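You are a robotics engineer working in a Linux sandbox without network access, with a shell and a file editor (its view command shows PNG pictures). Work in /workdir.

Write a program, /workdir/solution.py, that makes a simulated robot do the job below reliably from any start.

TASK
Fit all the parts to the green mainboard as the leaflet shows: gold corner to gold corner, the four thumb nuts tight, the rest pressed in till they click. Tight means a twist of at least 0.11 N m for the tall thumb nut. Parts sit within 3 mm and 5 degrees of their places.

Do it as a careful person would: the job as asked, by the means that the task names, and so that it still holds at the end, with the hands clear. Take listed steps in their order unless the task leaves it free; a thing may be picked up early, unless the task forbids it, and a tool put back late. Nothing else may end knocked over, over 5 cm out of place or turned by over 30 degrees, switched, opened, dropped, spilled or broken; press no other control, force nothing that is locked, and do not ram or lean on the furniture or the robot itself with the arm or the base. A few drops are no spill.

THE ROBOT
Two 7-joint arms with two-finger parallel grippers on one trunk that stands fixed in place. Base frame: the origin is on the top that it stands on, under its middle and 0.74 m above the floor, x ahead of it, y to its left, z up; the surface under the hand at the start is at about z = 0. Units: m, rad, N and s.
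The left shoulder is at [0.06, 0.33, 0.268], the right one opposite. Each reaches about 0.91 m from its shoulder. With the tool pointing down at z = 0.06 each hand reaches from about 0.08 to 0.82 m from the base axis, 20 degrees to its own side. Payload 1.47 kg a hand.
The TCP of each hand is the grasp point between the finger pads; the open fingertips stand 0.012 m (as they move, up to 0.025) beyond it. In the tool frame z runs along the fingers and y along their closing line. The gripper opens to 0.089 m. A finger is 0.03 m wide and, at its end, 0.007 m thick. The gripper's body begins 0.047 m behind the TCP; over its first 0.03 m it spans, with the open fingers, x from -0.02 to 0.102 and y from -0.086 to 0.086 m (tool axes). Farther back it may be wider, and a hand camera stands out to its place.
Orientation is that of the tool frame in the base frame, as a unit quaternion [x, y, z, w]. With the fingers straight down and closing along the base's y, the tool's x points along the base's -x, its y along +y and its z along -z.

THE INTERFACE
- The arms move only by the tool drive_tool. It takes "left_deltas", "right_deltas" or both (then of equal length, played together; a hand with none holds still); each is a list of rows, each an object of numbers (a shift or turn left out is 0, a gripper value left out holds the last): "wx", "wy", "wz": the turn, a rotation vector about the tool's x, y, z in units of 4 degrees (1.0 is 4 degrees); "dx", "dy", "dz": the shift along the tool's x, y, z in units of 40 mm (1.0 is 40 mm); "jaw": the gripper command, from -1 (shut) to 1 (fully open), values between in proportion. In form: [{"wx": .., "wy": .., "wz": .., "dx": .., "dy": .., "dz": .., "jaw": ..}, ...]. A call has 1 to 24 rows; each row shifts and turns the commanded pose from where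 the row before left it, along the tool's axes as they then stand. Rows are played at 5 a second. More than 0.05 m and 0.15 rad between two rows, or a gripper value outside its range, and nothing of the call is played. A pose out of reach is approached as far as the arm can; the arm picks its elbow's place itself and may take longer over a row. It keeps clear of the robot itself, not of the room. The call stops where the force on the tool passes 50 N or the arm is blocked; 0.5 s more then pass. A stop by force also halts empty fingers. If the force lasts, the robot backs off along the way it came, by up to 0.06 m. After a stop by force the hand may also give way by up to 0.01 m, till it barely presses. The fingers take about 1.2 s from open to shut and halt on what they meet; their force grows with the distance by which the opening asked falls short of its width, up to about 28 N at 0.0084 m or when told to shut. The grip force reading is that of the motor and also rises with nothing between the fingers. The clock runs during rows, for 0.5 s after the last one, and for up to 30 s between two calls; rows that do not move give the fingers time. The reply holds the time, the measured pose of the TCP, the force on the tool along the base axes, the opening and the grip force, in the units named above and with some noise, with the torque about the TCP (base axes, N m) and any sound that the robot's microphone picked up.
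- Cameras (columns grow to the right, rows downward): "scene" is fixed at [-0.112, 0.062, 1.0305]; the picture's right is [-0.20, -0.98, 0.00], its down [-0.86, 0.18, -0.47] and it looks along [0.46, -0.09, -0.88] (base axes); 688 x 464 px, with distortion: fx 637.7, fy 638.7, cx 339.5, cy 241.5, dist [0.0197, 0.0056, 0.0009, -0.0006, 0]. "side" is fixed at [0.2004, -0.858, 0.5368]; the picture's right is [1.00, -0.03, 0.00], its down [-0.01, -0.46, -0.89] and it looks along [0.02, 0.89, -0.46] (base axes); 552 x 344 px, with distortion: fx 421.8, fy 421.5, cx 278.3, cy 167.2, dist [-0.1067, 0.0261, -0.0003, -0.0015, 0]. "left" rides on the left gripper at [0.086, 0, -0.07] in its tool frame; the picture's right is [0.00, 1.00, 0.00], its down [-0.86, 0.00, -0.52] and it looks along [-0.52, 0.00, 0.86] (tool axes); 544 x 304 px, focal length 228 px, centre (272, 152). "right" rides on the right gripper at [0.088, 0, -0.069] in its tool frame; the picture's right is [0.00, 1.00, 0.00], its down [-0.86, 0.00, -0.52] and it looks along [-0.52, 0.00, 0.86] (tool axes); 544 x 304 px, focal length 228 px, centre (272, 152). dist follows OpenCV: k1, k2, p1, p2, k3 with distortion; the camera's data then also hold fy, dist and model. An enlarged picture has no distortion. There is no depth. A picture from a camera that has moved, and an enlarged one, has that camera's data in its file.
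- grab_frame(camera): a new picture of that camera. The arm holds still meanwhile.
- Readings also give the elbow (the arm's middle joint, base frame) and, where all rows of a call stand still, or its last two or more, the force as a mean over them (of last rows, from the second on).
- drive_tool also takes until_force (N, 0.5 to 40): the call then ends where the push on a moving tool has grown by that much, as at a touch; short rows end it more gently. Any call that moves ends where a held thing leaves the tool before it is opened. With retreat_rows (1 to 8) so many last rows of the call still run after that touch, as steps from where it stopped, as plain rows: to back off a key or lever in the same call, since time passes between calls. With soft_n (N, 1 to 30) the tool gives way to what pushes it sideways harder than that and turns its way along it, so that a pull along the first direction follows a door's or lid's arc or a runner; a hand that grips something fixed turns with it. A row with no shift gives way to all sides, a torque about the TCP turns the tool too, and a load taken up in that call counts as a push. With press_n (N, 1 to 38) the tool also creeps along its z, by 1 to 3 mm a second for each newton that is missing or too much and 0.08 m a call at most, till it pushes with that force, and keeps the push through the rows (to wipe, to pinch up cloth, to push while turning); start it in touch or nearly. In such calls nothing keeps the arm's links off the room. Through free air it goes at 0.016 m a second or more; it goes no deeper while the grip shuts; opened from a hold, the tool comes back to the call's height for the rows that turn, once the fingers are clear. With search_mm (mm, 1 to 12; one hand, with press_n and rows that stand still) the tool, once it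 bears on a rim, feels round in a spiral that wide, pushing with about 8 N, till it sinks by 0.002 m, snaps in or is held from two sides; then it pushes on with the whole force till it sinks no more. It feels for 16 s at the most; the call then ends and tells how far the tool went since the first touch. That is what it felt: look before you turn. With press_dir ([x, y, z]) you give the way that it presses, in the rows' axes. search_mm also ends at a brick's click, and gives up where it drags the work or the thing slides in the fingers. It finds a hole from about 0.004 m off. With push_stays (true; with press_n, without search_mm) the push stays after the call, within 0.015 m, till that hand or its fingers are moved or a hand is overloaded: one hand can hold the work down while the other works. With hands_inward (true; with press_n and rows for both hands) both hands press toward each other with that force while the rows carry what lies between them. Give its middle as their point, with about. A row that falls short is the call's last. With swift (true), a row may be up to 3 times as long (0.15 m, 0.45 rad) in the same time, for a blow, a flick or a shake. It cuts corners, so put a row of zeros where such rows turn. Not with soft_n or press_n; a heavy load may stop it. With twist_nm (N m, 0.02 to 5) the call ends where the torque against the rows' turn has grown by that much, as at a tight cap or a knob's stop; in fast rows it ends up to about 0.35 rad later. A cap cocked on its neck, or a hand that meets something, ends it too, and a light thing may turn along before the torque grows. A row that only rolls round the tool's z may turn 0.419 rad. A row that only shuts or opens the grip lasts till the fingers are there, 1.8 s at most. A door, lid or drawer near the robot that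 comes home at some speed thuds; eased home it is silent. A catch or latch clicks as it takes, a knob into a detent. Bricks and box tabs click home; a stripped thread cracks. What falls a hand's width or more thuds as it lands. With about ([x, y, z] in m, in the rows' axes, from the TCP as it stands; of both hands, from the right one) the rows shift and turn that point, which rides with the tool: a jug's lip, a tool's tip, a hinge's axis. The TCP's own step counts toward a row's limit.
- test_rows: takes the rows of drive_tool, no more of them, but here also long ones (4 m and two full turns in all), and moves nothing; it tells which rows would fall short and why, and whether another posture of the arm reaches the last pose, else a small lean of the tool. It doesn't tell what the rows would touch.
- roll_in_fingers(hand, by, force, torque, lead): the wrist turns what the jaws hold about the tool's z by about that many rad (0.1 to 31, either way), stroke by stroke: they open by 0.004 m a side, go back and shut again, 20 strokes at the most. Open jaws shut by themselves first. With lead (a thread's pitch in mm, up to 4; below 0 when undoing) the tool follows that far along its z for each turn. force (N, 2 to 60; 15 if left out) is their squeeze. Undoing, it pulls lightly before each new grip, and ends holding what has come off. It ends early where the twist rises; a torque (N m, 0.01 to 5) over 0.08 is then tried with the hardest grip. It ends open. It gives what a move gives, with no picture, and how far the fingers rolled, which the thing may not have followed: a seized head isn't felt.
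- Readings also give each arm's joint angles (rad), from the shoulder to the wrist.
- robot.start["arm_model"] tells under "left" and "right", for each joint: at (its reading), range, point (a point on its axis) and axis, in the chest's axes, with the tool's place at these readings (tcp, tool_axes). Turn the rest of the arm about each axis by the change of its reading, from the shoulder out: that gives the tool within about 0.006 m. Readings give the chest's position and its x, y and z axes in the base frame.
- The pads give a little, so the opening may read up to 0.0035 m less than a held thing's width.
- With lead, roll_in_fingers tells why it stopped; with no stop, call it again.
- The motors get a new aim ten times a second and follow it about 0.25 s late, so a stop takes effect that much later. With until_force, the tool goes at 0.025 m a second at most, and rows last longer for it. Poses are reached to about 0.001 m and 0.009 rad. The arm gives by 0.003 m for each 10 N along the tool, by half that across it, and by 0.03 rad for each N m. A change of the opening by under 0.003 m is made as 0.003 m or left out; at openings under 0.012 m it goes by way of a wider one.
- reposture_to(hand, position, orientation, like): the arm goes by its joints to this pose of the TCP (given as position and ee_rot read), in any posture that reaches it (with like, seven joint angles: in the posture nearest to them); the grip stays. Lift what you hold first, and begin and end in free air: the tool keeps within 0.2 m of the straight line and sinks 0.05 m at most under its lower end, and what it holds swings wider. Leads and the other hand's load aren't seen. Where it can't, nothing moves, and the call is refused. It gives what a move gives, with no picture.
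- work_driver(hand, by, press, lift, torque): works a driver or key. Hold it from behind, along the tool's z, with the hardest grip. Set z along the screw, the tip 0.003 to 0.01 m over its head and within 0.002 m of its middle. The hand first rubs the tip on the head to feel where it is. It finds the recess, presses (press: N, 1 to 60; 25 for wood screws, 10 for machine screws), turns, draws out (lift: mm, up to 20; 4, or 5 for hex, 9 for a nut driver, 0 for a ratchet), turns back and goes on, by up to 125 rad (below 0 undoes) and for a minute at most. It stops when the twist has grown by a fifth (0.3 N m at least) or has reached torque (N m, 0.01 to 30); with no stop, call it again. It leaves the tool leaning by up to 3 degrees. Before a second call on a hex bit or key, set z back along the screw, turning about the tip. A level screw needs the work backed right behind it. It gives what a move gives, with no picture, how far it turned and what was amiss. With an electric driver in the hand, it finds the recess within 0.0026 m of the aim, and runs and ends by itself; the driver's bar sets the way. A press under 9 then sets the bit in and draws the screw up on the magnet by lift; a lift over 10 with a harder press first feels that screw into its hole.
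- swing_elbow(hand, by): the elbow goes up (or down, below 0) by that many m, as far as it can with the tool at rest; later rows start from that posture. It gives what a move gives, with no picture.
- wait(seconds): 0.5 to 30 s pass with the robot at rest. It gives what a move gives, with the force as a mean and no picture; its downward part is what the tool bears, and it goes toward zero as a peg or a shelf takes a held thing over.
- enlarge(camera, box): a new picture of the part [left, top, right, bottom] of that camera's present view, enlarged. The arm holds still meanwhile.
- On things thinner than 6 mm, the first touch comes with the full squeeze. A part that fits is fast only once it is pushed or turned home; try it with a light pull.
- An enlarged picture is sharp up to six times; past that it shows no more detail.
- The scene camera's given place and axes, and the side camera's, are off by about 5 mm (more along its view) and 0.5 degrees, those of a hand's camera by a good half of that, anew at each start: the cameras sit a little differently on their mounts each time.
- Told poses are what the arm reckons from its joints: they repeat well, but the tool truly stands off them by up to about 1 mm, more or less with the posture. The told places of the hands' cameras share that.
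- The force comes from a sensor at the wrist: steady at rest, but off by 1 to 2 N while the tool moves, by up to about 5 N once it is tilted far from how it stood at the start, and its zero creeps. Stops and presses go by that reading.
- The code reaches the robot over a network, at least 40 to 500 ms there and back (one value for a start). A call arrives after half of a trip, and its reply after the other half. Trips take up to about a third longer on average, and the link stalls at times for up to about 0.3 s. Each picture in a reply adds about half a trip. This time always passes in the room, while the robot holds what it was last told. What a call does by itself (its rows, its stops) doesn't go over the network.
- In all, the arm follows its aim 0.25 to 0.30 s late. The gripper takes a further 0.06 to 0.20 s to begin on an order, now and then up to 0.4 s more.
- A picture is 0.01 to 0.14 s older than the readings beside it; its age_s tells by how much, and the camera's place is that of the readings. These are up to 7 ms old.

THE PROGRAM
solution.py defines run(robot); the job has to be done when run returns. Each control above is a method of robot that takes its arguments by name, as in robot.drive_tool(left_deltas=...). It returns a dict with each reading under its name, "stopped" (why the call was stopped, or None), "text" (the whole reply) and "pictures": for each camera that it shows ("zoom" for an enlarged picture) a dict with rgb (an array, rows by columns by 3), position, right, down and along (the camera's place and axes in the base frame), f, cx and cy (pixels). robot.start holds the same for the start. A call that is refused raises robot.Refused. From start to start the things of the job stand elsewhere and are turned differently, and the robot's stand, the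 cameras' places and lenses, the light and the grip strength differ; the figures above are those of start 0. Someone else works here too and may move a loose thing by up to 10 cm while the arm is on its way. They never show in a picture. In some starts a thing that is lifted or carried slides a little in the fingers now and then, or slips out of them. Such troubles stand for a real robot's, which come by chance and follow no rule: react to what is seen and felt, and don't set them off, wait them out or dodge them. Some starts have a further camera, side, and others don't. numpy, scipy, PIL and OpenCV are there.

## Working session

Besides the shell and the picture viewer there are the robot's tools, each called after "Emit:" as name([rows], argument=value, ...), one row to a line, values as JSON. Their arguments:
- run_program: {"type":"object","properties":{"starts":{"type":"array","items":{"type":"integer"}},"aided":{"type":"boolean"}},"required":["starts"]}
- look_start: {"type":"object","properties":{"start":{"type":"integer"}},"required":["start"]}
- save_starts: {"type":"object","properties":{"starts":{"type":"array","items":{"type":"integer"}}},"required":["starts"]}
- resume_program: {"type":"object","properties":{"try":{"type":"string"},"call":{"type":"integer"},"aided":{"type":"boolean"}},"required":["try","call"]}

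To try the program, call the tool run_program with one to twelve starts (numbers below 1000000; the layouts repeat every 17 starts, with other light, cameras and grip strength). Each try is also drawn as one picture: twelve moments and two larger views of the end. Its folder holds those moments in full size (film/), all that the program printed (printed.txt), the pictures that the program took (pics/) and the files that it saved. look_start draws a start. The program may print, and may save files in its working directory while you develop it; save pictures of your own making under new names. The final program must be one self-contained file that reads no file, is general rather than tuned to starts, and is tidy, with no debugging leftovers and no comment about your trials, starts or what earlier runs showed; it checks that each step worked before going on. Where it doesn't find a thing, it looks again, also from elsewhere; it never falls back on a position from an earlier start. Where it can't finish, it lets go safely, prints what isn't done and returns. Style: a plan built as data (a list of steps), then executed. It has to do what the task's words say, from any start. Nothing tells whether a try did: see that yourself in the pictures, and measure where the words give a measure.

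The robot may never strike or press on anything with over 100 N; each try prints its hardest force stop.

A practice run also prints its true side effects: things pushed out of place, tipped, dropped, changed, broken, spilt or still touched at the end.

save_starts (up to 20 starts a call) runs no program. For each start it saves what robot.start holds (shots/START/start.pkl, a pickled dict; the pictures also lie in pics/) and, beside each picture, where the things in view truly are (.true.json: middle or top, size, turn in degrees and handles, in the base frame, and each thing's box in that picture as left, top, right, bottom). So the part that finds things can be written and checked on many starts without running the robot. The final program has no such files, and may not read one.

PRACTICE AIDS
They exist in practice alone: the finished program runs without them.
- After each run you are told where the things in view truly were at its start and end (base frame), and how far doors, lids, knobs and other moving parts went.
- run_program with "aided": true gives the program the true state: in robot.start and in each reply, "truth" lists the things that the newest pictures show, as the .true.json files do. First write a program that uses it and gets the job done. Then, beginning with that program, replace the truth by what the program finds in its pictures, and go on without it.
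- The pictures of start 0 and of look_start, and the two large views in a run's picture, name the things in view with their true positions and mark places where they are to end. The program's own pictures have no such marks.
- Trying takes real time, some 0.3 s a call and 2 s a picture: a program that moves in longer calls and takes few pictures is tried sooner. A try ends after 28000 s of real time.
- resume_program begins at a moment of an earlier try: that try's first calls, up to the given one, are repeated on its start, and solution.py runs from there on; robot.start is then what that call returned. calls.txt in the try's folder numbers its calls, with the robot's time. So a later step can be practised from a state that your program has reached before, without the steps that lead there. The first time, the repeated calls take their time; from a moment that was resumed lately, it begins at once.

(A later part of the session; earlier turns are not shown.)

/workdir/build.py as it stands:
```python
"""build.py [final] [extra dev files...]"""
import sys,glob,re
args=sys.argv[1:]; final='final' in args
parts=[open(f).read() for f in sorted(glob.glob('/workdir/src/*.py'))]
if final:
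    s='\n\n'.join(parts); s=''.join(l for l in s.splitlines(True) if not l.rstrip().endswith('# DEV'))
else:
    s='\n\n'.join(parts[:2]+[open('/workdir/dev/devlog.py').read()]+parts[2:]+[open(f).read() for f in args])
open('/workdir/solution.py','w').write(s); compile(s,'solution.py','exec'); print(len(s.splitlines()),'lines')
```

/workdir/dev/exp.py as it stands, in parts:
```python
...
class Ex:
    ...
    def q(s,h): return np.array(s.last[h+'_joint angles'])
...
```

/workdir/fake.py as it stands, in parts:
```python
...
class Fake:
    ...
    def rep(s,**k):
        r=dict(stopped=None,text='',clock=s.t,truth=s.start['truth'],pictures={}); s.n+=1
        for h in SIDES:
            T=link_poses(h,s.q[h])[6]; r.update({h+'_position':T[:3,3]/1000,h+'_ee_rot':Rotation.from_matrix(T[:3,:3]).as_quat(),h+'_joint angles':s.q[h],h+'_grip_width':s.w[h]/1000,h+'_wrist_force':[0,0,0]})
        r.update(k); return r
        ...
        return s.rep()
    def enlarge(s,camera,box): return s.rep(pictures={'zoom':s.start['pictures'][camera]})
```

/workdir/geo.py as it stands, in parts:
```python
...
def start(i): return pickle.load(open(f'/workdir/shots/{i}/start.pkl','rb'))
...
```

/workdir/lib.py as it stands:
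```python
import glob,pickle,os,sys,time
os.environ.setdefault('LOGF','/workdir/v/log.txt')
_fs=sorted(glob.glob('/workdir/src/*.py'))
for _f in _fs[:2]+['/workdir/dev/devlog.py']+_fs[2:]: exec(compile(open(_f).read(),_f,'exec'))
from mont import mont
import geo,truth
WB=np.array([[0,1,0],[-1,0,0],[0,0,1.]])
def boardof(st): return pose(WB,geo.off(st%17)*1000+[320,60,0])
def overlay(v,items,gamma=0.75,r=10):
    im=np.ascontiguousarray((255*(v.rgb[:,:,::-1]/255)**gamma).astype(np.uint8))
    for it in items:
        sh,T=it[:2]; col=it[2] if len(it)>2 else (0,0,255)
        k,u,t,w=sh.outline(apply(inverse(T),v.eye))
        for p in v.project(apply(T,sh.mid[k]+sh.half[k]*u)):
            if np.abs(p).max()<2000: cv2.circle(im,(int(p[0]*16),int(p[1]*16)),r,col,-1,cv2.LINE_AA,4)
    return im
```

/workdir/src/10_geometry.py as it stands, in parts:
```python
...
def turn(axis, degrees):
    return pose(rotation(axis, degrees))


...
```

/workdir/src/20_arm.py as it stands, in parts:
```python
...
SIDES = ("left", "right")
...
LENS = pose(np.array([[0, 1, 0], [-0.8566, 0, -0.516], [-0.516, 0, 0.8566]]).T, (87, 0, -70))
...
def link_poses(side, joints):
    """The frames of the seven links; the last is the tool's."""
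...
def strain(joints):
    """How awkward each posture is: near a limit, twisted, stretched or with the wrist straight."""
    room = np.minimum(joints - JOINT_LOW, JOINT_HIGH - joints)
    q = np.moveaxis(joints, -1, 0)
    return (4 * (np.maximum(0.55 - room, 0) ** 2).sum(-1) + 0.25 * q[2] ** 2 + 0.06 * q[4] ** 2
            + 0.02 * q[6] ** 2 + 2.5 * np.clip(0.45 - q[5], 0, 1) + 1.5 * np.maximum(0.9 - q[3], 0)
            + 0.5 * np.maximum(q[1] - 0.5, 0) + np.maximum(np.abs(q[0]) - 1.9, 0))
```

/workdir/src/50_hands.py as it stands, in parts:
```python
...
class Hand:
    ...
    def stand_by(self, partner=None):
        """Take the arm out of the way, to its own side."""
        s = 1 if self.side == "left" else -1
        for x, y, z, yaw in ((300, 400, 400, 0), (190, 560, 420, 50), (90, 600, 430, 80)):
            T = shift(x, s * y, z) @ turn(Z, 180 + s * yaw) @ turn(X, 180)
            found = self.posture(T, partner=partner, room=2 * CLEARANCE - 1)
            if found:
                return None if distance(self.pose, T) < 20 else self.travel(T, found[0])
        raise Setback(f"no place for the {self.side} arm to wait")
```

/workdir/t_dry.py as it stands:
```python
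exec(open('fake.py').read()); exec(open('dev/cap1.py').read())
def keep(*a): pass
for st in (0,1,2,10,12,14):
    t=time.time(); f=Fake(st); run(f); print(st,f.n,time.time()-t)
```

```bash
cd /workdir; python3 - <<'E'
s=open('fake.py').read()
s=s[:s.index('    def enlarge')]+'''    def enlarge(s,camera,box):
        c=dict(s.start['pictures'][camera])
        if camera in SIDES:
            T=link_poses(camera,s.q[camera])[6]@LENS; c.update(position=T[:3,3]/1000,right=T[:3,0],down=T[:3,1],along=T[:3,2])
        return s.rep(pictures={'zoom':c})
'''
open('fake.py','w').write(s)
s=open('src/20_arm.py').read()
s=s.replace("0.5 * np.maximum(q[1] - 0.5, 0)","np.maximum(np.abs(q[1]) - 0.7, 0)")
open('src/20_arm.py','w').write(s)
s=open('src/50_hands.py').read()
s=s.replace("((300, 400, 400, 0), (190, 560, 420, 50), (90, 600, 430, 80))","((340, 420, 380, 20), (190, 600, 400, 65), (40, 640, 400, 95))").replace("turn(Z, 180 + s * yaw)","turn(Z, s * yaw)")
open('src/50_hands.py','w').write(s)
E
python3 t_dry.py >/dev/null; tail -20 v/log.txt
```

```text
[1|11]    . r [333.1 111.8 400. ] e [0.4 0.  0.2] 0.0 F [0. 0. 0.] w88.7 q [ 1.6 -0.7 -0.9  1.8 -0.5  1.8 -2.4]  
[6|11]    . l [-360.   20.  380.] e [0. 0. 0.] 0.0 F [0. 0. 0.] w88.7 q [-0.  -0.6 -0.2  2.1 -0.1  1.6  0.2]  
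[10|11]    . r [550.8 201.7 634.3] e [0. 0. 0.] 0.0 F [0. 0. 0.] w88.7 q [ 0.8 -0.8 -0.7  1.9 -0.6  0.7 -0.6]  
[13|11]    . r [ 660. -130.  400.] e [ 0.  0. -0.] 0.0 F [0. 0. 0.] w88.7 q [-0.4 -0.7 -0.5  2.  -0.3  1.7  0.4]  
[15|12]    . l [  1.8   1.1 359.4] e [0. 0. 0.] 0.0 F [0. 0. 0.] w88.7 q [ 0.6 -0.4  0.1  2.1  0.1  1.4 -0.3]  
[18|12]    . l [ 80.7 -49.6 163.4] e [-0.  0. -0.] 0.0 F [0. 0. 0.] w88.7 q [ 1.3  0.2 -0.   2.  -0.5  1.4 -0.6]  
[22|12]    . l [-26.1  50.6 174.6] e [0. 0. 0.] 0.0 F [0. 0. 0.] w88.7 q [ 0.7 -0.3 -0.2  2.6  0.5  0.7  1.7]  
[30|12]    . l [ 17.4 -42.8 174.6] e [ 0. -0.  0.] 0.0 F [0. 0. 0.] w88.7 q [ 1.1 -0.5 -0.2  2.8 -0.5  0.6 -2.3]  
[34|12]    . l [ 50.2  30.4 163.4] e [-0.  0. -0.] 0.0 F [0. 0. 0.] w88.7 q [ 1.   0.5 -0.1  1.6 -0.   1.7 -0.2]  
[37|12]    . l [-360.   20.  380.] e [0. 0. 0.] 0.0 F [0. 0. 0.] w88.7 q [-0.  -0.6 -0.2  2.1 -0.1  1.6  0.2]  
[38|12]    . r [ 660. -130.  440.] e [0. 0. 0.] 0.0 F [0. 0. 0.] w88.7 q [-0.3 -0.6 -0.5  1.9 -0.3  1.8  0.4]  
[40|12]    . r [397.  118.8 423.9] e [0. 0. 0.] 0.0 F [0. 0. 0.] w88.7 q [ 0.4 -0.4 -0.2  1.8 -0.2  1.6  0.5]  
[43|12]    . r [ -0.9   1.9 359.4] e [-0.  0.  0.] 0.0 F [0. 0. 0.] w88.7 q [ 1.  -0.1 -0.   1.8 -0.   1.4  0.6]  
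[47|13]    . r [ 32.2 -46.  174.6] e [-0.  0.  0.] 0.0 F [0. 0. 0.] w88.7 q [ 1.2 -0.2  0.   2.5 -0.6  0.7 -1.7]  
[53|13]    . r [ 58.7  51.9 163.4] e [-0.  0.  0.] 0.0 F [0. 0. 0.] w88.7 q [ 0.8 -0.1 -0.1  2.5  1.1  0.6  1.3]  
[55|13]    . r [  2.5 -94.1 121.4] e [0. 0. 0.] 0.0 F [0. 0. 0.] w88.7 q [0.7 0.2 0.3 2.1 0.2 1.1 0.5]  
[58|13]    . r [-21.3 -48.6 163.4] e [-0. -0. -0.] 0.0 F [0. 0. 0.] w88.7 q [ 0.7  0.5  0.8  1.7 -0.7  1.7 -0.4]  
[60|13]    . r [-52.4  26.5 163.4] e [-0.  0. -0.] 0.0 F [0. 0. 0.] w88.7 q [ 1.   0.9 -0.   0.8 -0.   2.  -0.1]  
[63|13]    . r [284.  124.8 535.3] e [0. 0. 0.] 0.0 F [0. 0. 0.] w88.7 q [ 0.6  0.1 -0.4  1.   0.   2.2 -0. ]  
[66|13]    . r [ 660. -130.  400.] e [ 0.  0. -0.] 0.0 F [0. 0. 0.] w88.7 q [-0.6 -0.6 -0.3  2.1 -0.2  1.7  0.2]  
```

```bash
cd /workdir; python3 build.py dev/cap1.py
```

```text
1025 lines
```

Emit:
run_program(starts=[17,18,19,20,21,22,23,24,25], aided=true)

```text
start 17: the program ran to its end; ended at 53 s after 35 calls; force stops 0; side effects: none; picture: runs/011_start17/film.png
truly, at the start (base frame, m): copper heat sink middle [0.164, -0.264, 0.017], turned 95.0 degrees; new processor middle [0.24, 0.299, 0.024], turned -90.0 degrees; tall thumb nut middle [0.271, -0.314, 0.015], turned -42.0 degrees; tall thumb nut middle [0.203, -0.19, 0.02], turned 176.0 degrees; tall thumb nut middle [0.163, -0.057, 0.009], turned -141.0 degrees; tall thumb nut middle [0.251, -0.204, 0.02], turned 10.0 degrees; red memory stick middle [0.272, 0.172, 0.028], turned -90.0 degrees; red memory stick middle [0.272, 0.2, 0.028], turned -90.0 degrees; red memory stick middle [0.272, 0.228, 0.028], turned -90.0 degrees; red memory stick middle [0.272, 0.256, 0.028], turned -90.0 degrees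; graphics card middle [0.373, 0.24, 0.047], turned -90.0 degrees; network card middle [0.448, 0.299, 0.02], turned 5.0 degrees; narrow heat sink middle [0.333, -0.175, 0.016], turned -13.0 degrees; blue heat sink middle [0.345, -0.264, 0.02], turned -90.0 degrees; boot module middle [0.405, -0.164, 0.031], turned -90.0 degrees; security module middle [0.438, -0.245, 0.015], turned 121.0 degrees
truly, at the end (base frame, m): copper heat sink middle [0.164, -0.264, 0.017], turned 95.0 degrees; new processor middle [0.24, 0.299, 0.024], turned -90.0 degrees; tall thumb nut middle [0.271, -0.314, 0.015], turned -42.0 degrees; tall thumb nut middle [0.203, -0.19, 0.02], turned 176.0 degrees; tall thumb nut middle [0.163, -0.057, 0.009], turned -141.0 degrees; tall thumb nut middle [0.251, -0.204, 0.02], turned 10.0 degrees; red memory stick middle [0.272, 0.172, 0.028], turned -90.0 degrees; red memory stick middle [0.272, 0.2, 0.028], turned -90.0 degrees; red memory stick middle [0.272, 0.228, 0.028], turned -90.0 degrees; red memory stick middle [0.272, 0.256, 0.028], turned -90.0 degrees; graphics card middle [0.373, 0.24, 0.047], turned -90.0 degrees; network card middle [0.448, 0.299, 0.02], turned 5.0 degrees; narrow heat sink middle [0.333, -0.175, 0.016], turned -13.0 degrees; blue heat sink middle [0.345, -0.264, 0.02], turned -90.0 degrees; boot module middle [0.405, -0.164, 0.031], turned -90.0 degrees; security module middle [0.438, -0.245, 0.015], turned 121.0 degrees
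clock 52.5 cpu 2.987684613

start 18: the program ran to its end; ended at 66 s after 39 calls; force stops 0; side effects: none; picture: runs/011_start18/film.png
truly, at the start (base frame, m): copper heat sink middle [0.265, -0.088, 0.027], turned -90.0 degrees; new processor middle [0.24, 0.399, 0.024], turned -90.0 degrees; tall thumb nut middle [0.167, -0.025, 0.009], turned -179.0 degrees; tall thumb nut middle [0.147, -0.152, 0.01], turned -8.0 degrees; tall thumb nut middle [0.153, -0.199, 0.009], turned 102.0 degrees; tall thumb nut middle [0.181, -0.095, 0.009], turned 68.0 degrees; red memory stick middle [0.272, 0.272, 0.028], turned -90.0 degrees; red memory stick middle [0.272, 0.3, 0.028], turned -90.0 degrees; red memory stick middle [0.272, 0.328, 0.028], turned -90.0 degrees; red memory stick middle [0.272, 0.356, 0.028], turned -90.0 degrees; graphics card middle [0.373, 0.34, 0.047], turned -90.0 degrees; network card middle [0.435, 0.412, 0.02], turned 112.0 degrees; narrow heat sink middle [0.34, -0.069, 0.016], turned -77.0 degrees; blue heat sink middle [0.345, -0.164, 0.02], turned -90.0 degrees; boot module middle [0.405, -0.064, 0.031], turned -90.0 degrees; security module middle [0.44, -0.07, 0.015], turned -14.0 degrees
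truly, at the end (base frame, m): copper heat sink middle [0.265, -0.088, 0.027], turned -90.0 degrees; new processor middle [0.24, 0.399, 0.024], turned -90.0 degrees; tall thumb nut middle [0.167, -0.025, 0.009], turned -179.0 degrees; tall thumb nut middle [0.147, -0.152, 0.01], turned -8.0 degrees; tall thumb nut middle [0.153, -0.199, 0.009], turned 102.0 degrees; tall thumb nut middle [0.181, -0.095, 0.009], turned 68.0 degrees; red memory stick middle [0.272, 0.272, 0.028], turned -90.0 degrees; red memory stick middle [0.272, 0.3, 0.028], turned -90.0 degrees; red memory stick middle [0.272, 0.328, 0.028], turned -90.0 degrees; red memory stick middle [0.272, 0.356, 0.028], turned -90.0 degrees; graphics card middle [0.373, 0.34, 0.047], turned -90.0 degrees; network card middle [0.435, 0.412, 0.02], turned 112.0 degrees; narrow heat sink middle [0.34, -0.069, 0.016], turned -77.0 degrees; blue heat sink middle [0.345, -0.164, 0.02], turned -90.0 degrees; boot module middle [0.405, -0.064, 0.031], turned -90.0 degrees; security module middle [0.44, -0.07, 0.015], turned -14.0 degrees
clock 65.5 cpu 3.348298487

start 19: the program ran to its end; ended at 57 s after 40 calls; force stops 0; side effects: none; picture: runs/011_start19/film.png
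truly, at the start (base frame, m): copper heat sink middle [0.215, -0.138, 0.027], turned -90.0 degrees; new processor middle [0.19, 0.349, 0.024], turned -90.0 degrees; tall thumb nut middle [0.097, -0.117, 0.009], turned -67.0 degrees; tall thumb nut middle [0.258, -0.253, 0.02], turned 160.0 degrees; tall thumb nut middle [0.215, -0.245, 0.02], turned 165.0 degrees; tall thumb nut middle [0.112, -0.155, 0.009], turned 63.0 degrees; red memory stick middle [0.222, 0.222, 0.028], turned -90.0 degrees; red memory stick middle [0.222, 0.25, 0.028], turned -90.0 degrees; red memory stick middle [0.222, 0.278, 0.028], turned -90.0 degrees; red memory stick middle [0.222, 0.306, 0.028], turned -90.0 degrees; graphics card middle [0.323, 0.29, 0.047], turned -90.0 degrees; network card middle [0.398, 0.349, 0.02], turned -64.0 degrees; narrow heat sink middle [0.295, -0.134, 0.021], turned -90.0 degrees; blue heat sink middle [0.405, -0.216, 0.017], turned -30.0 degrees; boot module middle [0.355, -0.114, 0.031], turned -90.0 degrees; security module middle [0.326, -0.194, 0.015], turned -80.0 degrees
truly, at the end (base frame, m): copper heat sink middle [0.215, -0.138, 0.027], turned -90.0 degrees; new processor middle [0.19, 0.349, 0.024], turned -90.0 degrees; tall thumb nut middle [0.097, -0.117, 0.009], turned -67.0 degrees; tall thumb nut middle [0.258, -0.253, 0.02], turned 160.0 degrees; tall thumb nut middle [0.215, -0.245, 0.02], turned 165.0 degrees; tall thumb nut middle [0.112, -0.155, 0.009], turned 63.0 degrees; red memory stick middle [0.222, 0.222, 0.028], turned -90.0 degrees; red memory stick middle [0.222, 0.25, 0.028], turned -90.0 degrees; red memory stick middle [0.222, 0.278, 0.028], turned -90.0 degrees; red memory stick middle [0.222, 0.306, 0.028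], turned -90.0 degrees; graphics card middle [0.323, 0.29, 0.047], turned -90.0 degrees; network card middle [0.398, 0.349, 0.02], turned -64.0 degrees; narrow heat sink middle [0.295, -0.134, 0.021], turned -90.0 degrees; blue heat sink middle [0.405, -0.216, 0.017], turned -30.0 degrees; boot module middle [0.355, -0.114, 0.031], turned -90.0 degrees; security module middle [0.326, -0.194, 0.015], turned -80.0 degrees
clock 56.7 cpu 3.311532082

start 20: the program ran to its end; ended at 64 s after 41 calls; force stops 0; side effects: none; picture: runs/011_start20/film.png
truly, at the start (base frame, m): copper heat sink middle [0.209, -0.158, 0.027], turned 89.0 degrees; new processor middle [0.19, 0.349, 0.024], turned -90.0 degrees; tall thumb nut middle [0.102, 0.01, 0.009], turned -118.0 degrees; tall thumb nut middle [0.121, -0.111, 0.009], turned -116.0 degrees; tall thumb nut middle [0.118, -0.074, 0.01], turned -128.0 degrees; tall thumb nut middle [0.234, -0.28, 0.013], turned -107.0 degrees; red memory stick middle [0.222, 0.222, 0.028], turned -90.0 degrees; red memory stick middle [0.222, 0.25, 0.028], turned -90.0 degrees; red memory stick middle [0.222, 0.278, 0.028], turned -90.0 degrees; red memory stick middle [0.222, 0.306, 0.028], turned -90.0 degrees; graphics card middle [0.323, 0.29, 0.047], turned -90.0 degrees; network card middle [0.371, 0.286, 0.042], turned -90.0 degrees; narrow heat sink middle [0.295, -0.134, 0.021], turned -90.0 degrees; blue heat sink middle [0.293, -0.23, 0.02], turned -115.0 degrees; boot module middle [0.355, -0.114, 0.031], turned -90.0 degrees; security module middle [0.322, -0.162, 0.015], turned 104.0 degrees
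truly, at the end (base frame, m): copper heat sink middle [0.209, -0.158, 0.027], turned 89.0 degrees; new processor middle [0.19, 0.349, 0.024], turned -90.0 degrees; tall thumb nut middle [0.102, 0.01, 0.009], turned -118.0 degrees; tall thumb nut middle [0.121, -0.111, 0.009], turned -116.0 degrees; tall thumb nut middle [0.118, -0.074, 0.01], turned -128.0 degrees; tall thumb nut middle [0.234, -0.28, 0.013], turned -107.0 degrees; red memory stick middle [0.222, 0.222, 0.028], turned -90.0 degrees; red memory stick middle [0.222, 0.25, 0.028], turned -90.0 degrees; red memory stick middle [0.222, 0.278, 0.028], turned -90.0 degrees; red memory stick middle [0.222, 0.306, 0.028], turned -90.0 degrees; graphics card middle [0.323, 0.29, 0.047], turned -90.0 degrees; network card middle [0.371, 0.286, 0.042], turned -90.0 degrees; narrow heat sink middle [0.295, -0.134, 0.021], turned -90.0 degrees; blue heat sink middle [0.293, -0.23, 0.02], turned -115.0 degrees; boot module middle [0.355, -0.114, 0.031], turned -90.0 degrees; security module middle [0.322, -0.162, 0.015], turned 104.0 degrees
clock 64.2 cpu 3.451597055

start 21: the program ran to its end; ended at 61 s after 39 calls; force stops 0; side effects: none; picture: runs/011_start21/film.png
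truly, at the start (base frame, m): copper heat sink middle [0.265, -0.088, 0.027], turned -90.0 degrees; new processor middle [0.24, 0.399, 0.024], turned -90.0 degrees; tall thumb nut middle [0.172, -0.133, 0.009], turned 35.0 degrees; tall thumb nut middle [0.161, -0.235, 0.009], turned -146.0 degrees; tall thumb nut middle [0.149, -0.002, 0.009], turned 23.0 degrees; tall thumb nut middle [0.15, -0.083, 0.009], turned -9.0 degrees; red memory stick middle [0.272, 0.272, 0.028], turned -90.0 degrees; red memory stick middle [0.272, 0.3, 0.028], turned -90.0 degrees; red memory stick middle [0.272, 0.328, 0.028], turned -90.0 degrees; red memory stick middle [0.272, 0.356, 0.028], turned -90.0 degrees; graphics card middle [0.373, 0.34, 0.047], turned -90.0 degrees; network card middle [0.421, 0.336, 0.042], turned -90.0 degrees; narrow heat sink middle [0.374, -0.084, 0.016], turned -94.0 degrees; blue heat sink middle [0.458, -0.134, 0.016], turned 25.0 degrees; boot module middle [0.405, -0.064, 0.031], turned -90.0 degrees; security module middle [0.452, -0.084, 0.012], turned 118.0 degrees
truly, at the end (base frame, m): copper heat sink middle [0.265, -0.088, 0.027], turned -90.0 degrees; new processor middle [0.24, 0.399, 0.024], turned -90.0 degrees; tall thumb nut middle [0.172, -0.133, 0.009], turned 35.0 degrees; tall thumb nut middle [0.161, -0.235, 0.009], turned -146.0 degrees; tall thumb nut middle [0.149, -0.002, 0.009], turned 23.0 degrees; tall thumb nut middle [0.15, -0.083, 0.009], turned -9.0 degrees; red memory stick middle [0.272, 0.272, 0.028], turned -90.0 degrees; red memory stick middle [0.272, 0.3, 0.028], turned -90.0 degrees; red memory stick middle [0.272, 0.328, 0.028], turned -90.0 degrees; red memory stick middle [0.272, 0.356, 0.028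], turned -90.0 degrees; graphics card middle [0.373, 0.34, 0.047], turned -90.0 degrees; network card middle [0.421, 0.336, 0.042], turned -90.0 degrees; narrow heat sink middle [0.374, -0.084, 0.016], turned -94.0 degrees; blue heat sink middle [0.458, -0.134, 0.016], turned 25.0 degrees; boot module middle [0.405, -0.064, 0.031], turned -90.0 degrees; security module middle [0.452, -0.084, 0.012], turned 118.0 degrees
clock 60.6 cpu 2.936012709

start 22: the program ran to its end; ended at 67 s after 43 calls; force stops 0; side effects: none; picture: runs/011_start22/film.png
truly, at the start (base frame, m): copper heat sink middle [0.215, -0.138, 0.027], turned -90.0 degrees; new processor middle [0.19, 0.349, 0.024], turned -90.0 degrees; tall thumb nut middle [0.135, -0.128, 0.013], turned 148.0 degrees; tall thumb nut middle [0.117, -0.243, 0.009], turned -2.0 degrees; tall thumb nut middle [0.195, -0.229, 0.02], turned -147.0 degrees; tall thumb nut middle [0.125, -0.194, 0.009], turned 49.0 degrees; red memory stick middle [0.222, 0.222, 0.028], turned -90.0 degrees; red memory stick middle [0.222, 0.25, 0.028], turned -90.0 degrees; red memory stick middle [0.222, 0.278, 0.028], turned -90.0 degrees; red memory stick middle [0.222, 0.306, 0.028], turned -90.0 degrees; graphics card middle [0.323, 0.29, 0.047], turned -90.0 degrees; network card middle [0.371, 0.286, 0.042], turned -90.0 degrees; narrow heat sink middle [0.3, -0.216, 0.016], turned 63.0 degrees; blue heat sink middle [0.405, -0.2, 0.017], turned -50.0 degrees; boot module middle [0.355, -0.114, 0.031], turned -90.0 degrees; security module middle [0.326, -0.109, 0.015], turned -159.0 degrees
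truly, at the end (base frame, m): copper heat sink middle [0.215, -0.138, 0.027], turned -90.0 degrees; new processor middle [0.19, 0.349, 0.024], turned -90.0 degrees; tall thumb nut middle [0.135, -0.128, 0.013], turned 148.0 degrees; tall thumb nut middle [0.117, -0.243, 0.009], turned -2.0 degrees; tall thumb nut middle [0.195, -0.229, 0.02], turned -147.0 degrees; tall thumb nut middle [0.125, -0.194, 0.009], turned 49.0 degrees; red memory stick middle [0.222, 0.222, 0.028], turned -90.0 degrees; red memory stick middle [0.222, 0.25, 0.028], turned -90.0 degrees; red memory stick middle [0.222, 0.278, 0.028], turned -90.0 degrees; red memory stick middle [0.222, 0.306, 0.028], turned -90.0 degrees; graphics card middle [0.323, 0.29, 0.047], turned -90.0 degrees; network card middle [0.371, 0.286, 0.042], turned -90.0 degrees; narrow heat sink middle [0.3, -0.216, 0.016], turned 63.0 degrees; blue heat sink middle [0.405, -0.2, 0.017], turned -50.0 degrees; boot module middle [0.355, -0.114, 0.031], turned -90.0 degrees; security module middle [0.326, -0.109, 0.015], turned -159.0 degrees
clock 66.7 cpu 3.420714556

start 23: the program ran to its end; ended at 66 s after 41 calls; force stops 0; side effects: none; picture: runs/011_start23/film.png
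truly, at the start (base frame, m): copper heat sink middle [0.101, -0.19, 0.017], turned 48.0 degrees; new processor middle [0.19, 0.349, 0.024], turned -90.0 degrees; tall thumb nut middle [0.217, -0.164, 0.02], turned 169.0 degrees; tall thumb nut middle [0.21, -0.283, 0.009], turned -178.0 degrees; tall thumb nut middle [0.095, -0.023, 0.009], turned 51.0 degrees; tall thumb nut middle [0.193, -0.108, 0.02], turned -133.0 degrees; red memory stick middle [0.222, 0.222, 0.028], turned -90.0 degrees; red memory stick middle [0.222, 0.25, 0.028], turned -90.0 degrees; red memory stick middle [0.222, 0.278, 0.028], turned -90.0 degrees; red memory stick middle [0.222, 0.306, 0.028], turned -90.0 degrees; graphics card middle [0.323, 0.29, 0.047], turned -90.0 degrees; network card middle [0.371, 0.286, 0.042], turned -90.0 degrees; narrow heat sink middle [0.295, -0.134, 0.021], turned -90.0 degrees; blue heat sink middle [0.295, -0.214, 0.02], turned -90.0 degrees; boot module middle [0.355, -0.114, 0.031], turned -90.0 degrees; security module middle [0.407, -0.223, 0.011], turned 61.0 degrees
truly, at the end (base frame, m): copper heat sink middle [0.101, -0.19, 0.017], turned 48.0 degrees; new processor middle [0.19, 0.349, 0.024], turned -90.0 degrees; tall thumb nut middle [0.217, -0.164, 0.02], turned 169.0 degrees; tall thumb nut middle [0.21, -0.283, 0.009], turned -178.0 degrees; tall thumb nut middle [0.095, -0.023, 0.009], turned 51.0 degrees; tall thumb nut middle [0.193, -0.108, 0.02], turned -133.0 degrees; red memory stick middle [0.222, 0.222, 0.028], turned -90.0 degrees; red memory stick middle [0.222, 0.25, 0.028], turned -90.0 degrees; red memory stick middle [0.222, 0.278, 0.028], turned -90.0 degrees; red memory stick middle [0.222, 0.306, 0.028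], turned -90.0 degrees; graphics card middle [0.323, 0.29, 0.047], turned -90.0 degrees; network card middle [0.371, 0.286, 0.042], turned -90.0 degrees; narrow heat sink middle [0.295, -0.134, 0.021], turned -90.0 degrees; blue heat sink middle [0.295, -0.214, 0.02], turned -90.0 degrees; boot module middle [0.355, -0.114, 0.031], turned -90.0 degrees; security module middle [0.407, -0.223, 0.011], turned 61.0 degrees
clock 66.2 cpu 3.486373765

start 24: the program ran to its end; ended at 57 s after 38 calls; force stops 0; side effects: none; picture: runs/011_start24/film.png
truly, at the start (base frame, m): copper heat sink middle [0.265, -0.088, 0.027], turned -90.0 degrees; new processor middle [0.24, 0.399, 0.024], turned -90.0 degrees; tall thumb nut middle [0.248, -0.233, 0.013], turned -122.0 degrees; tall thumb nut middle [0.163, -0.12, 0.009], turned 128.0 degrees; tall thumb nut middle [0.192, -0.232, 0.009], turned -171.0 degrees; tall thumb nut middle [0.168, -0.015, 0.009], turned 133.0 degrees; red memory stick middle [0.272, 0.272, 0.028], turned -90.0 degrees; red memory stick middle [0.272, 0.3, 0.028], turned -90.0 degrees; red memory stick middle [0.272, 0.328, 0.028], turned -90.0 degrees; red memory stick middle [0.272, 0.356, 0.028], turned -90.0 degrees; graphics card middle [0.373, 0.34, 0.047], turned -90.0 degrees; network card middle [0.421, 0.336, 0.042], turned -90.0 degrees; narrow heat sink middle [0.359, -0.12, 0.016], turned 31.0 degrees; blue heat sink middle [0.456, -0.099, 0.015], turned 90.0 degrees; boot module middle [0.405, -0.064, 0.031], turned -90.0 degrees; security module middle [0.372, -0.196, 0.015], turned -65.0 degrees
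truly, at the end (base frame, m): copper heat sink middle [0.265, -0.088, 0.027], turned -90.0 degrees; new processor middle [0.24, 0.399, 0.024], turned -90.0 degrees; tall thumb nut middle [0.248, -0.233, 0.013], turned -122.0 degrees; tall thumb nut middle [0.163, -0.12, 0.009], turned 128.0 degrees; tall thumb nut middle [0.192, -0.232, 0.009], turned -171.0 degrees; tall thumb nut middle [0.168, -0.015, 0.009], turned 133.0 degrees; red memory stick middle [0.272, 0.272, 0.028], turned -90.0 degrees; red memory stick middle [0.272, 0.3, 0.028], turned -90.0 degrees; red memory stick middle [0.272, 0.328, 0.028], turned -90.0 degrees; red memory stick middle [0.272, 0.356, 0.028], turned -90.0 degrees; graphics card middle [0.373, 0.34, 0.047], turned -90.0 degrees; network card middle [0.421, 0.336, 0.042], turned -90.0 degrees; narrow heat sink middle [0.359, -0.12, 0.016], turned 31.0 degrees; blue heat sink middle [0.456, -0.099, 0.015], turned 90.0 degrees; boot module middle [0.405, -0.064, 0.031], turned -90.0 degrees; security module middle [0.372, -0.196, 0.015], turned -65.0 degrees
clock 57.2 cpu 3.190118331

start 25: the program ran to its end; ended at 51 s after 35 calls; force stops 0; side effects: none; picture: runs/011_start25/film.png
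truly, at the start (base frame, m): copper heat sink middle [0.177, -0.193, 0.021], turned 56.0 degrees; new processor middle [0.24, 0.299, 0.024], turned -90.0 degrees; tall thumb nut middle [0.146, -0.3, 0.009], turned 86.0 degrees; tall thumb nut middle [0.139, -0.054, 0.009], turned 41.0 degrees; tall thumb nut middle [0.241, -0.294, 0.02], turned -136.0 degrees; tall thumb nut middle [0.164, -0.006, 0.009], turned 165.0 degrees; red memory stick middle [0.272, 0.172, 0.028], turned -90.0 degrees; red memory stick middle [0.272, 0.2, 0.028], turned -90.0 degrees; red memory stick middle [0.272, 0.228, 0.028], turned -90.0 degrees; red memory stick middle [0.272, 0.256, 0.028], turned -90.0 degrees; graphics card middle [0.373, 0.24, 0.047], turned -90.0 degrees; network card middle [0.453, 0.294, 0.018], turned 109.0 degrees; narrow heat sink middle [0.458, -0.179, 0.006], turned -90.0 degrees; blue heat sink middle [0.345, -0.264, 0.02], turned -90.0 degrees; boot module middle [0.405, -0.164, 0.031], turned -90.0 degrees; security module middle [0.454, -0.29, 0.01], turned -101.0 degrees
truly, at the end (base frame, m): copper heat sink middle [0.177, -0.193, 0.021], turned 56.0 degrees; new processor middle [0.24, 0.299, 0.024], turned -90.0 degrees; tall thumb nut middle [0.146, -0.3, 0.009], turned 86.0 degrees; tall thumb nut middle [0.139, -0.054, 0.009], turned 41.0 degrees; tall thumb nut middle [0.241, -0.294, 0.02], turned -136.0 degrees; tall thumb nut middle [0.164, -0.006, 0.009], turned 165.0 degrees; red memory stick middle [0.272, 0.172, 0.028], turned -90.0 degrees; red memory stick middle [0.272, 0.2, 0.028], turned -90.0 degrees; red memory stick middle [0.272, 0.228, 0.028], turned -90.0 degrees; red memory stick middle [0.272, 0.256, 0.028],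 turned -90.0 degrees; graphics card middle [0.373, 0.24, 0.047], turned -90.0 degrees; network card middle [0.453, 0.294, 0.018], turned 109.0 degrees; narrow heat sink middle [0.458, -0.179, 0.006], turned -90.0 degrees; blue heat sink middle [0.345, -0.264, 0.02], turned -90.0 degrees; boot module middle [0.405, -0.164, 0.031], turned -90.0 degrees; security module middle [0.454, -0.29, 0.01], turned -101.0 degrees
clock 51.0 cpu 2.846095344
```

Emit:
run_program(starts=[26,27,28,29,30,31,32,33], aided=true)

```text
start 26: the program ran to its end; ended at 66 s after 41 calls; force stops 0; side effects: none; picture: runs/012_start26/film.png
truly, at the start (base frame, m): copper heat sink middle [0.215, -0.138, 0.027], turned -90.0 degrees; new processor middle [0.19, 0.349, 0.024], turned -90.0 degrees; tall thumb nut middle [0.229, -0.215, 0.02], turned -104.0 degrees; tall thumb nut middle [0.121, -0.185, 0.009], turned -54.0 degrees; tall thumb nut middle [0.139, -0.23, 0.02], turned -109.0 degrees; tall thumb nut middle [0.092, -0.141, 0.009], turned 8.0 degrees; red memory stick middle [0.222, 0.222, 0.028], turned -90.0 degrees; red memory stick middle [0.222, 0.25, 0.028], turned -90.0 degrees; red memory stick middle [0.222, 0.278, 0.028], turned -90.0 degrees; red memory stick middle [0.222, 0.306, 0.028], turned -90.0 degrees; graphics card middle [0.323, 0.29, 0.047], turned -90.0 degrees; network card middle [0.371, 0.286, 0.042], turned -90.0 degrees; narrow heat sink middle [0.409, -0.134, 0.012], turned -61.0 degrees; blue heat sink middle [0.295, -0.214, 0.02], turned -90.0 degrees; boot module middle [0.355, -0.114, 0.031], turned -90.0 degrees; security module middle [0.317, -0.114, 0.015], turned 29.0 degrees
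truly, at the end (base frame, m): copper heat sink middle [0.215, -0.138, 0.027], turned -90.0 degrees; new processor middle [0.19, 0.349, 0.024], turned -90.0 degrees; tall thumb nut middle [0.229, -0.215, 0.02], turned -104.0 degrees; tall thumb nut middle [0.121, -0.185, 0.009], turned -54.0 degrees; tall thumb nut middle [0.139, -0.23, 0.02], turned -109.0 degrees; tall thumb nut middle [0.092, -0.141, 0.009], turned 8.0 degrees; red memory stick middle [0.222, 0.222, 0.028], turned -90.0 degrees; red memory stick middle [0.222, 0.25, 0.028], turned -90.0 degrees; red memory stick middle [0.222, 0.278, 0.028], turned -90.0 degrees; red memory stick middle [0.222, 0.306, 0.028], turned -90.0 degrees; graphics card middle [0.323, 0.29, 0.047], turned -90.0 degrees; network card middle [0.371, 0.286, 0.042], turned -90.0 degrees; narrow heat sink middle [0.409, -0.134, 0.012], turned -61.0 degrees; blue heat sink middle [0.295, -0.214, 0.02], turned -90.0 degrees; boot module middle [0.355, -0.114, 0.031], turned -90.0 degrees; security module middle [0.317, -0.114, 0.015], turned 29.0 degrees
clock 65.8 cpu 3.510663755

start 27: the program ran to its end; ended at 57 s after 34 calls; force stops 0; side effects: none; picture: runs/012_start27/film.png
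truly, at the start (base frame, m): copper heat sink middle [0.265, -0.238, 0.027], turned -90.0 degrees; new processor middle [0.24, 0.249, 0.024], turned -90.0 degrees; tall thumb nut middle [0.167, -0.282, 0.009], turned 4.0 degrees; tall thumb nut middle [0.238, -0.321, 0.02], turned 117.0 degrees; tall thumb nut middle [0.285, -0.306, 0.031], turned -90.0 degrees; tall thumb nut middle [0.159, -0.341, 0.009], turned 168.0 degrees; red memory stick middle [0.272, 0.122, 0.028], turned -90.0 degrees; red memory stick middle [0.272, 0.15, 0.028], turned -90.0 degrees; red memory stick middle [0.272, 0.178, 0.028], turned -90.0 degrees; red memory stick middle [0.272, 0.206, 0.028], turned -90.0 degrees; graphics card middle [0.373, 0.19, 0.047], turned -90.0 degrees; network card middle [0.48, 0.187, 0.01], turned -114.0 degrees; narrow heat sink middle [0.451, -0.312, 0.014], turned -110.0 degrees; blue heat sink middle [0.347, -0.235, 0.02], turned -55.0 degrees; boot module middle [0.405, -0.214, 0.031], turned -90.0 degrees; security module middle [0.452, -0.205, 0.012], turned 91.0 degrees
truly, at the end (base frame, m): copper heat sink middle [0.265, -0.238, 0.027], turned -90.0 degrees; new processor middle [0.24, 0.249, 0.024], turned -90.0 degrees; tall thumb nut middle [0.167, -0.282, 0.009], turned 4.0 degrees; tall thumb nut middle [0.238, -0.321, 0.02], turned 117.0 degrees; tall thumb nut middle [0.285, -0.306, 0.031], turned -90.0 degrees; tall thumb nut middle [0.159, -0.341, 0.009], turned 168.0 degrees; red memory stick middle [0.272, 0.122, 0.028], turned -90.0 degrees; red memory stick middle [0.272, 0.15, 0.028], turned -90.0 degrees; red memory stick middle [0.272, 0.178, 0.028], turned -90.0 degrees; red memory stick middle [0.272, 0.206, 0.028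], turned -90.0 degrees; graphics card middle [0.373, 0.19, 0.047], turned -90.0 degrees; network card middle [0.48, 0.187, 0.01], turned -114.0 degrees; narrow heat sink middle [0.451, -0.312, 0.014], turned -110.0 degrees; blue heat sink middle [0.347, -0.235, 0.02], turned -55.0 degrees; boot module middle [0.405, -0.214, 0.031], turned -90.0 degrees; security module middle [0.452, -0.205, 0.012], turned 91.0 degrees
clock 56.8 cpu 3.021737369

start 28: the program ran to its end; ended at 60 s after 39 calls; force stops 0; side effects: none; picture: runs/012_start28/film.png
truly, at the start (base frame, m): copper heat sink middle [0.265, -0.088, 0.027], turned -90.0 degrees; new processor middle [0.24, 0.399, 0.024], turned -90.0 degrees; tall thumb nut middle [0.298, -0.229, 0.01], turned -86.0 degrees; tall thumb nut middle [0.298, -0.156, 0.02], turned 155.0 degrees; tall thumb nut middle [0.134, -0.195, 0.009], turned 116.0 degrees; tall thumb nut middle [0.14, -0.013, 0.009], turned -104.0 degrees; red memory stick middle [0.272, 0.272, 0.028], turned -90.0 degrees; red memory stick middle [0.272, 0.3, 0.028], turned -90.0 degrees; red memory stick middle [0.272, 0.328, 0.028], turned -90.0 degrees; red memory stick middle [0.272, 0.356, 0.028], turned -90.0 degrees; graphics card middle [0.453, 0.413, 0.021], turned 133.0 degrees; network card middle [0.448, 0.294, 0.02], turned 76.0 degrees; narrow heat sink middle [0.367, -0.078, 0.016], turned 60.0 degrees; blue heat sink middle [0.441, -0.15, 0.02], turned 99.0 degrees; boot module middle [0.405, -0.064, 0.031], turned -90.0 degrees; security module middle [0.361, -0.144, 0.015], turned -136.0 degrees
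truly, at the end (base frame, m): copper heat sink middle [0.265, -0.088, 0.027], turned -90.0 degrees; new processor middle [0.24, 0.399, 0.024], turned -90.0 degrees; tall thumb nut middle [0.298, -0.229, 0.01], turned -86.0 degrees; tall thumb nut middle [0.298, -0.156, 0.02], turned 155.0 degrees; tall thumb nut middle [0.134, -0.195, 0.009], turned 116.0 degrees; tall thumb nut middle [0.14, -0.013, 0.009], turned -104.0 degrees; red memory stick middle [0.272, 0.272, 0.028], turned -90.0 degrees; red memory stick middle [0.272, 0.3, 0.028], turned -90.0 degrees; red memory stick middle [0.272, 0.328, 0.028], turned -90.0 degrees; red memory stick middle [0.272, 0.356, 0.028], turned -90.0 degrees; graphics card middle [0.453, 0.413, 0.021], turned 133.0 degrees; network card middle [0.448, 0.294, 0.02], turned 76.0 degrees; narrow heat sink middle [0.367, -0.078, 0.016], turned 60.0 degrees; blue heat sink middle [0.441, -0.15, 0.02], turned 99.0 degrees; boot module middle [0.405, -0.064, 0.031], turned -90.0 degrees; security module middle [0.361, -0.144, 0.015], turned -136.0 degrees
clock 59.5 cpu 3.241616159

start 29: the program ran to its end; ended at 71 s after 40 calls; force stops 0; side effects: none; picture: runs/012_start29/film.png
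truly, at the start (base frame, m): copper heat sink middle [0.215, -0.138, 0.027], turned -90.0 degrees; new processor middle [0.19, 0.349, 0.024], turned -90.0 degrees; tall thumb nut middle [0.239, -0.241, 0.02], turned -132.0 degrees; tall thumb nut middle [0.089, -0.052, 0.009], turned -118.0 degrees; tall thumb nut middle [0.217, -0.276, 0.013], turned -128.0 degrees; tall thumb nut middle [0.117, -0.172, 0.009], turned -29.0 degrees; red memory stick middle [0.222, 0.222, 0.028], turned -90.0 degrees; red memory stick middle [0.222, 0.25, 0.028], turned -90.0 degrees; red memory stick middle [0.222, 0.278, 0.028], turned -90.0 degrees; red memory stick middle [0.222, 0.306, 0.028], turned -90.0 degrees; graphics card middle [0.323, 0.29, 0.047], turned -90.0 degrees; network card middle [0.389, 0.34, 0.02], turned -41.0 degrees; narrow heat sink middle [0.295, -0.134, 0.021], turned -90.0 degrees; blue heat sink middle [0.393, -0.189, 0.02], turned 70.0 degrees; boot module middle [0.355, -0.114, 0.031], turned -90.0 degrees; security module middle [0.312, -0.193, 0.015], turned -62.0 degrees
truly, at the end (base frame, m): copper heat sink middle [0.215, -0.138, 0.027], turned -90.0 degrees; new processor middle [0.19, 0.349, 0.024], turned -90.0 degrees; tall thumb nut middle [0.239, -0.241, 0.02], turned -132.0 degrees; tall thumb nut middle [0.089, -0.052, 0.009], turned -118.0 degrees; tall thumb nut middle [0.217, -0.276, 0.013], turned -128.0 degrees; tall thumb nut middle [0.117, -0.172, 0.009], turned -29.0 degrees; red memory stick middle [0.222, 0.222, 0.028], turned -90.0 degrees; red memory stick middle [0.222, 0.25, 0.028], turned -90.0 degrees; red memory stick middle [0.222, 0.278, 0.028], turned -90.0 degrees; red memory stick middle [0.222, 0.306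, 0.028], turned -90.0 degrees; graphics card middle [0.323, 0.29, 0.047], turned -90.0 degrees; network card middle [0.389, 0.34, 0.02], turned -41.0 degrees; narrow heat sink middle [0.295, -0.134, 0.021], turned -90.0 degrees; blue heat sink middle [0.393, -0.189, 0.02], turned 70.0 degrees; boot module middle [0.355, -0.114, 0.031], turned -90.0 degrees; security module middle [0.312, -0.193, 0.015], turned -62.0 degrees
clock 71.0 cpu 3.675922817

start 30: the program ran to its end; ended at 63 s after 40 calls; force stops 0; side effects: none; picture: runs/012_start30/film.png
truly, at the start (base frame, m): copper heat sink middle [0.146, -0.195, 0.015], turned 110.0 degrees; new processor middle [0.24, 0.399, 0.024], turned -90.0 degrees; tall thumb nut middle [0.245, -0.242, 0.01], turned -66.0 degrees; tall thumb nut middle [0.142, -0.046, 0.009], turned 59.0 degrees; tall thumb nut middle [0.192, -0.052, 0.02], turned 94.0 degrees; tall thumb nut middle [0.272, -0.055, 0.02], turned -169.0 degrees; red memory stick middle [0.272, 0.272, 0.028], turned -90.0 degrees; red memory stick middle [0.272, 0.3, 0.028], turned -90.0 degrees; red memory stick middle [0.272, 0.328, 0.028], turned -90.0 degrees; red memory stick middle [0.272, 0.356, 0.028], turned -90.0 degrees; graphics card middle [0.451, 0.434, 0.019], turned -12.0 degrees; network card middle [0.421, 0.336, 0.042], turned -90.0 degrees; narrow heat sink middle [0.345, -0.084, 0.021], turned -90.0 degrees; blue heat sink middle [0.348, -0.18, 0.02], turned -14.0 degrees; boot module middle [0.405, -0.064, 0.031], turned -90.0 degrees; security module middle [0.432, -0.163, 0.015], turned 18.0 degrees
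truly, at the end (base frame, m): copper heat sink middle [0.146, -0.195, 0.015], turned 110.0 degrees; new processor middle [0.24, 0.399, 0.024], turned -90.0 degrees; tall thumb nut middle [0.245, -0.242, 0.01], turned -66.0 degrees; tall thumb nut middle [0.142, -0.046, 0.009], turned 59.0 degrees; tall thumb nut middle [0.192, -0.052, 0.02], turned 94.0 degrees; tall thumb nut middle [0.272, -0.055, 0.02], turned -169.0 degrees; red memory stick middle [0.272, 0.272, 0.028], turned -90.0 degrees; red memory stick middle [0.272, 0.3, 0.028], turned -90.0 degrees; red memory stick middle [0.272, 0.328, 0.028], turned -90.0 degrees; red memory stick middle [0.272, 0.356, 0.028], turned -90.0 degrees; graphics card middle [0.451, 0.434, 0.019], turned -12.0 degrees; network card middle [0.421, 0.336, 0.042], turned -90.0 degrees; narrow heat sink middle [0.345, -0.084, 0.021], turned -90.0 degrees; blue heat sink middle [0.348, -0.18, 0.02], turned -14.0 degrees; boot module middle [0.405, -0.064, 0.031], turned -90.0 degrees; security module middle [0.432, -0.163, 0.015], turned 18.0 degrees
clock 63.1 cpu 3.432905238

start 31: the program ran to its end; ended at 56 s after 38 calls; force stops 0; side effects: none; picture: runs/012_start31/film.png
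truly, at the start (base frame, m): copper heat sink middle [0.265, -0.138, 0.027], turned -90.0 degrees; new processor middle [0.24, 0.349, 0.024], turned -90.0 degrees; tall thumb nut middle [0.166, -0.088, 0.009], turned -168.0 degrees; tall thumb nut middle [0.188, -0.18, 0.014], turned -144.0 degrees; tall thumb nut middle [0.174, -0.14, 0.01], turned -158.0 degrees; tall thumb nut middle [0.161, -0.271, 0.009], turned 123.0 degrees; red memory stick middle [0.272, 0.222, 0.028], turned -90.0 degrees; red memory stick middle [0.272, 0.25, 0.028], turned -90.0 degrees; red memory stick middle [0.272, 0.278, 0.028], turned -90.0 degrees; red memory stick middle [0.272, 0.306, 0.028], turned -90.0 degrees; graphics card middle [0.451, 0.377, 0.02], turned -51.0 degrees; network card middle [0.421, 0.286, 0.042], turned -90.0 degrees; narrow heat sink middle [0.351, -0.111, 0.016], turned 27.0 degrees; blue heat sink middle [0.365, -0.235, 0.02], turned 105.0 degrees; boot module middle [0.405, -0.114, 0.031], turned -90.0 degrees; security module middle [0.352, -0.162, 0.015], turned -107.0 degrees
truly, at the end (base frame, m): copper heat sink middle [0.265, -0.138, 0.027], turned -90.0 degrees; new processor middle [0.24, 0.349, 0.024], turned -90.0 degrees; tall thumb nut middle [0.166, -0.088, 0.009], turned -168.0 degrees; tall thumb nut middle [0.188, -0.18, 0.014], turned -144.0 degrees; tall thumb nut middle [0.174, -0.14, 0.01], turned -158.0 degrees; tall thumb nut middle [0.161, -0.271, 0.009], turned 123.0 degrees; red memory stick middle [0.272, 0.222, 0.028], turned -90.0 degrees; red memory stick middle [0.272, 0.25, 0.028], turned -90.0 degrees; red memory stick middle [0.272, 0.278, 0.028], turned -90.0 degrees; red memory stick middle [0.272, 0.306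, 0.028], turned -90.0 degrees; graphics card middle [0.451, 0.377, 0.02], turned -51.0 degrees; network card middle [0.421, 0.286, 0.042], turned -90.0 degrees; narrow heat sink middle [0.351, -0.111, 0.016], turned 27.0 degrees; blue heat sink middle [0.365, -0.235, 0.02], turned 105.0 degrees; boot module middle [0.405, -0.114, 0.031], turned -90.0 degrees; security module middle [0.352, -0.162, 0.015], turned -107.0 degrees
clock 56.2 cpu 3.376032773

start 32: the program ran to its end; ended at 57 s after 39 calls; force stops 0; side effects: none; picture: runs/012_start32/film.png
truly, at the start (base frame, m): copper heat sink middle [0.265, -0.088, 0.027], turned -90.0 degrees; new processor middle [0.24, 0.399, 0.024], turned -90.0 degrees; tall thumb nut middle [0.161, -0.068, 0.009], turned 16.0 degrees; tall thumb nut middle [0.179, -0.117, 0.01], turned -152.0 degrees; tall thumb nut middle [0.185, -0.224, 0.009], turned 119.0 degrees; tall thumb nut middle [0.183, -0.161, 0.01], turned 171.0 degrees; red memory stick middle [0.272, 0.272, 0.028], turned -90.0 degrees; red memory stick middle [0.272, 0.3, 0.028], turned -90.0 degrees; red memory stick middle [0.272, 0.328, 0.028], turned -90.0 degrees; red memory stick middle [0.272, 0.356, 0.028], turned -90.0 degrees; graphics card middle [0.373, 0.34, 0.047], turned -90.0 degrees; network card middle [0.439, 0.408, 0.02], turned 123.0 degrees; narrow heat sink middle [0.336, -0.104, 0.016], turned -57.0 degrees; blue heat sink middle [0.34, -0.192, 0.02], turned 35.0 degrees; boot module middle [0.405, -0.064, 0.031], turned -90.0 degrees; security module middle [0.437, -0.177, 0.015], turned -111.0 degrees
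truly, at the end (base frame, m): copper heat sink middle [0.265, -0.088, 0.027], turned -90.0 degrees; new processor middle [0.24, 0.399, 0.024], turned -90.0 degrees; tall thumb nut middle [0.161, -0.068, 0.009], turned 16.0 degrees; tall thumb nut middle [0.179, -0.117, 0.01], turned -152.0 degrees; tall thumb nut middle [0.185, -0.224, 0.009], turned 119.0 degrees; tall thumb nut middle [0.183, -0.161, 0.01], turned 171.0 degrees; red memory stick middle [0.272, 0.272, 0.028], turned -90.0 degrees; red memory stick middle [0.272, 0.3, 0.028], turned -90.0 degrees; red memory stick middle [0.272, 0.328, 0.028], turned -90.0 degrees; red memory stick middle [0.272, 0.356, 0.028], turned -90.0 degrees; graphics card middle [0.373, 0.34, 0.047], turned -90.0 degrees; network card middle [0.439, 0.408, 0.02], turned 123.0 degrees; narrow heat sink middle [0.336, -0.104, 0.016], turned -57.0 degrees; blue heat sink middle [0.34, -0.192, 0.02], turned 35.0 degrees; boot module middle [0.405, -0.064, 0.031], turned -90.0 degrees; security module middle [0.437, -0.177, 0.015], turned -111.0 degrees
clock 57.2 cpu 3.265723961

start 33: the program ran to its end; ended at 58 s after 35 calls; force stops 0; side effects: none; picture: runs/012_start33/film.png
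truly, at the start (base frame, m): copper heat sink middle [0.265, -0.188, 0.027], turned -90.0 degrees; new processor middle [0.24, 0.299, 0.024], turned -90.0 degrees; tall thumb nut middle [0.143, -0.135, 0.009], turned -108.0 degrees; tall thumb nut middle [0.146, -0.18, 0.009], turned -152.0 degrees; tall thumb nut middle [0.157, -0.24, 0.009], turned -45.0 degrees; tall thumb nut middle [0.199, -0.174, 0.02], turned 115.0 degrees; red memory stick middle [0.272, 0.172, 0.028], turned -90.0 degrees; red memory stick middle [0.272, 0.2, 0.028], turned -90.0 degrees; red memory stick middle [0.272, 0.228, 0.028], turned -90.0 degrees; red memory stick middle [0.272, 0.256, 0.028], turned -90.0 degrees; graphics card middle [0.373, 0.24, 0.047], turned -90.0 degrees; network card middle [0.421, 0.236, 0.042], turned -90.0 degrees; narrow heat sink middle [0.351, -0.225, 0.016], turned 127.0 degrees; blue heat sink middle [0.451, -0.167, 0.018], turned -67.0 degrees; boot module middle [0.405, -0.164, 0.031], turned -90.0 degrees; security module middle [0.428, -0.295, 0.015], turned 174.0 degrees
truly, at the end (base frame, m): copper heat sink middle [0.265, -0.188, 0.027], turned -90.0 degrees; new processor middle [0.24, 0.299, 0.024], turned -90.0 degrees; tall thumb nut middle [0.143, -0.135, 0.009], turned -108.0 degrees; tall thumb nut middle [0.146, -0.18, 0.009], turned -152.0 degrees; tall thumb nut middle [0.157, -0.24, 0.009], turned -45.0 degrees; tall thumb nut middle [0.199, -0.174, 0.02], turned 115.0 degrees; red memory stick middle [0.272, 0.172, 0.028], turned -90.0 degrees; red memory stick middle [0.272, 0.2, 0.028], turned -90.0 degrees; red memory stick middle [0.272, 0.228, 0.028], turned -90.0 degrees; red memory stick middle [0.272, 0.256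, 0.028], turned -90.0 degrees; graphics card middle [0.373, 0.24, 0.047], turned -90.0 degrees; network card middle [0.421, 0.236, 0.042], turned -90.0 degrees; narrow heat sink middle [0.351, -0.225, 0.016], turned 127.0 degrees; blue heat sink middle [0.451, -0.167, 0.018], turned -67.0 degrees; boot module middle [0.405, -0.164, 0.031], turned -90.0 degrees; security module middle [0.428, -0.295, 0.015], turned 174.0 degrees
clock 57.9 cpu 3.025800265
```

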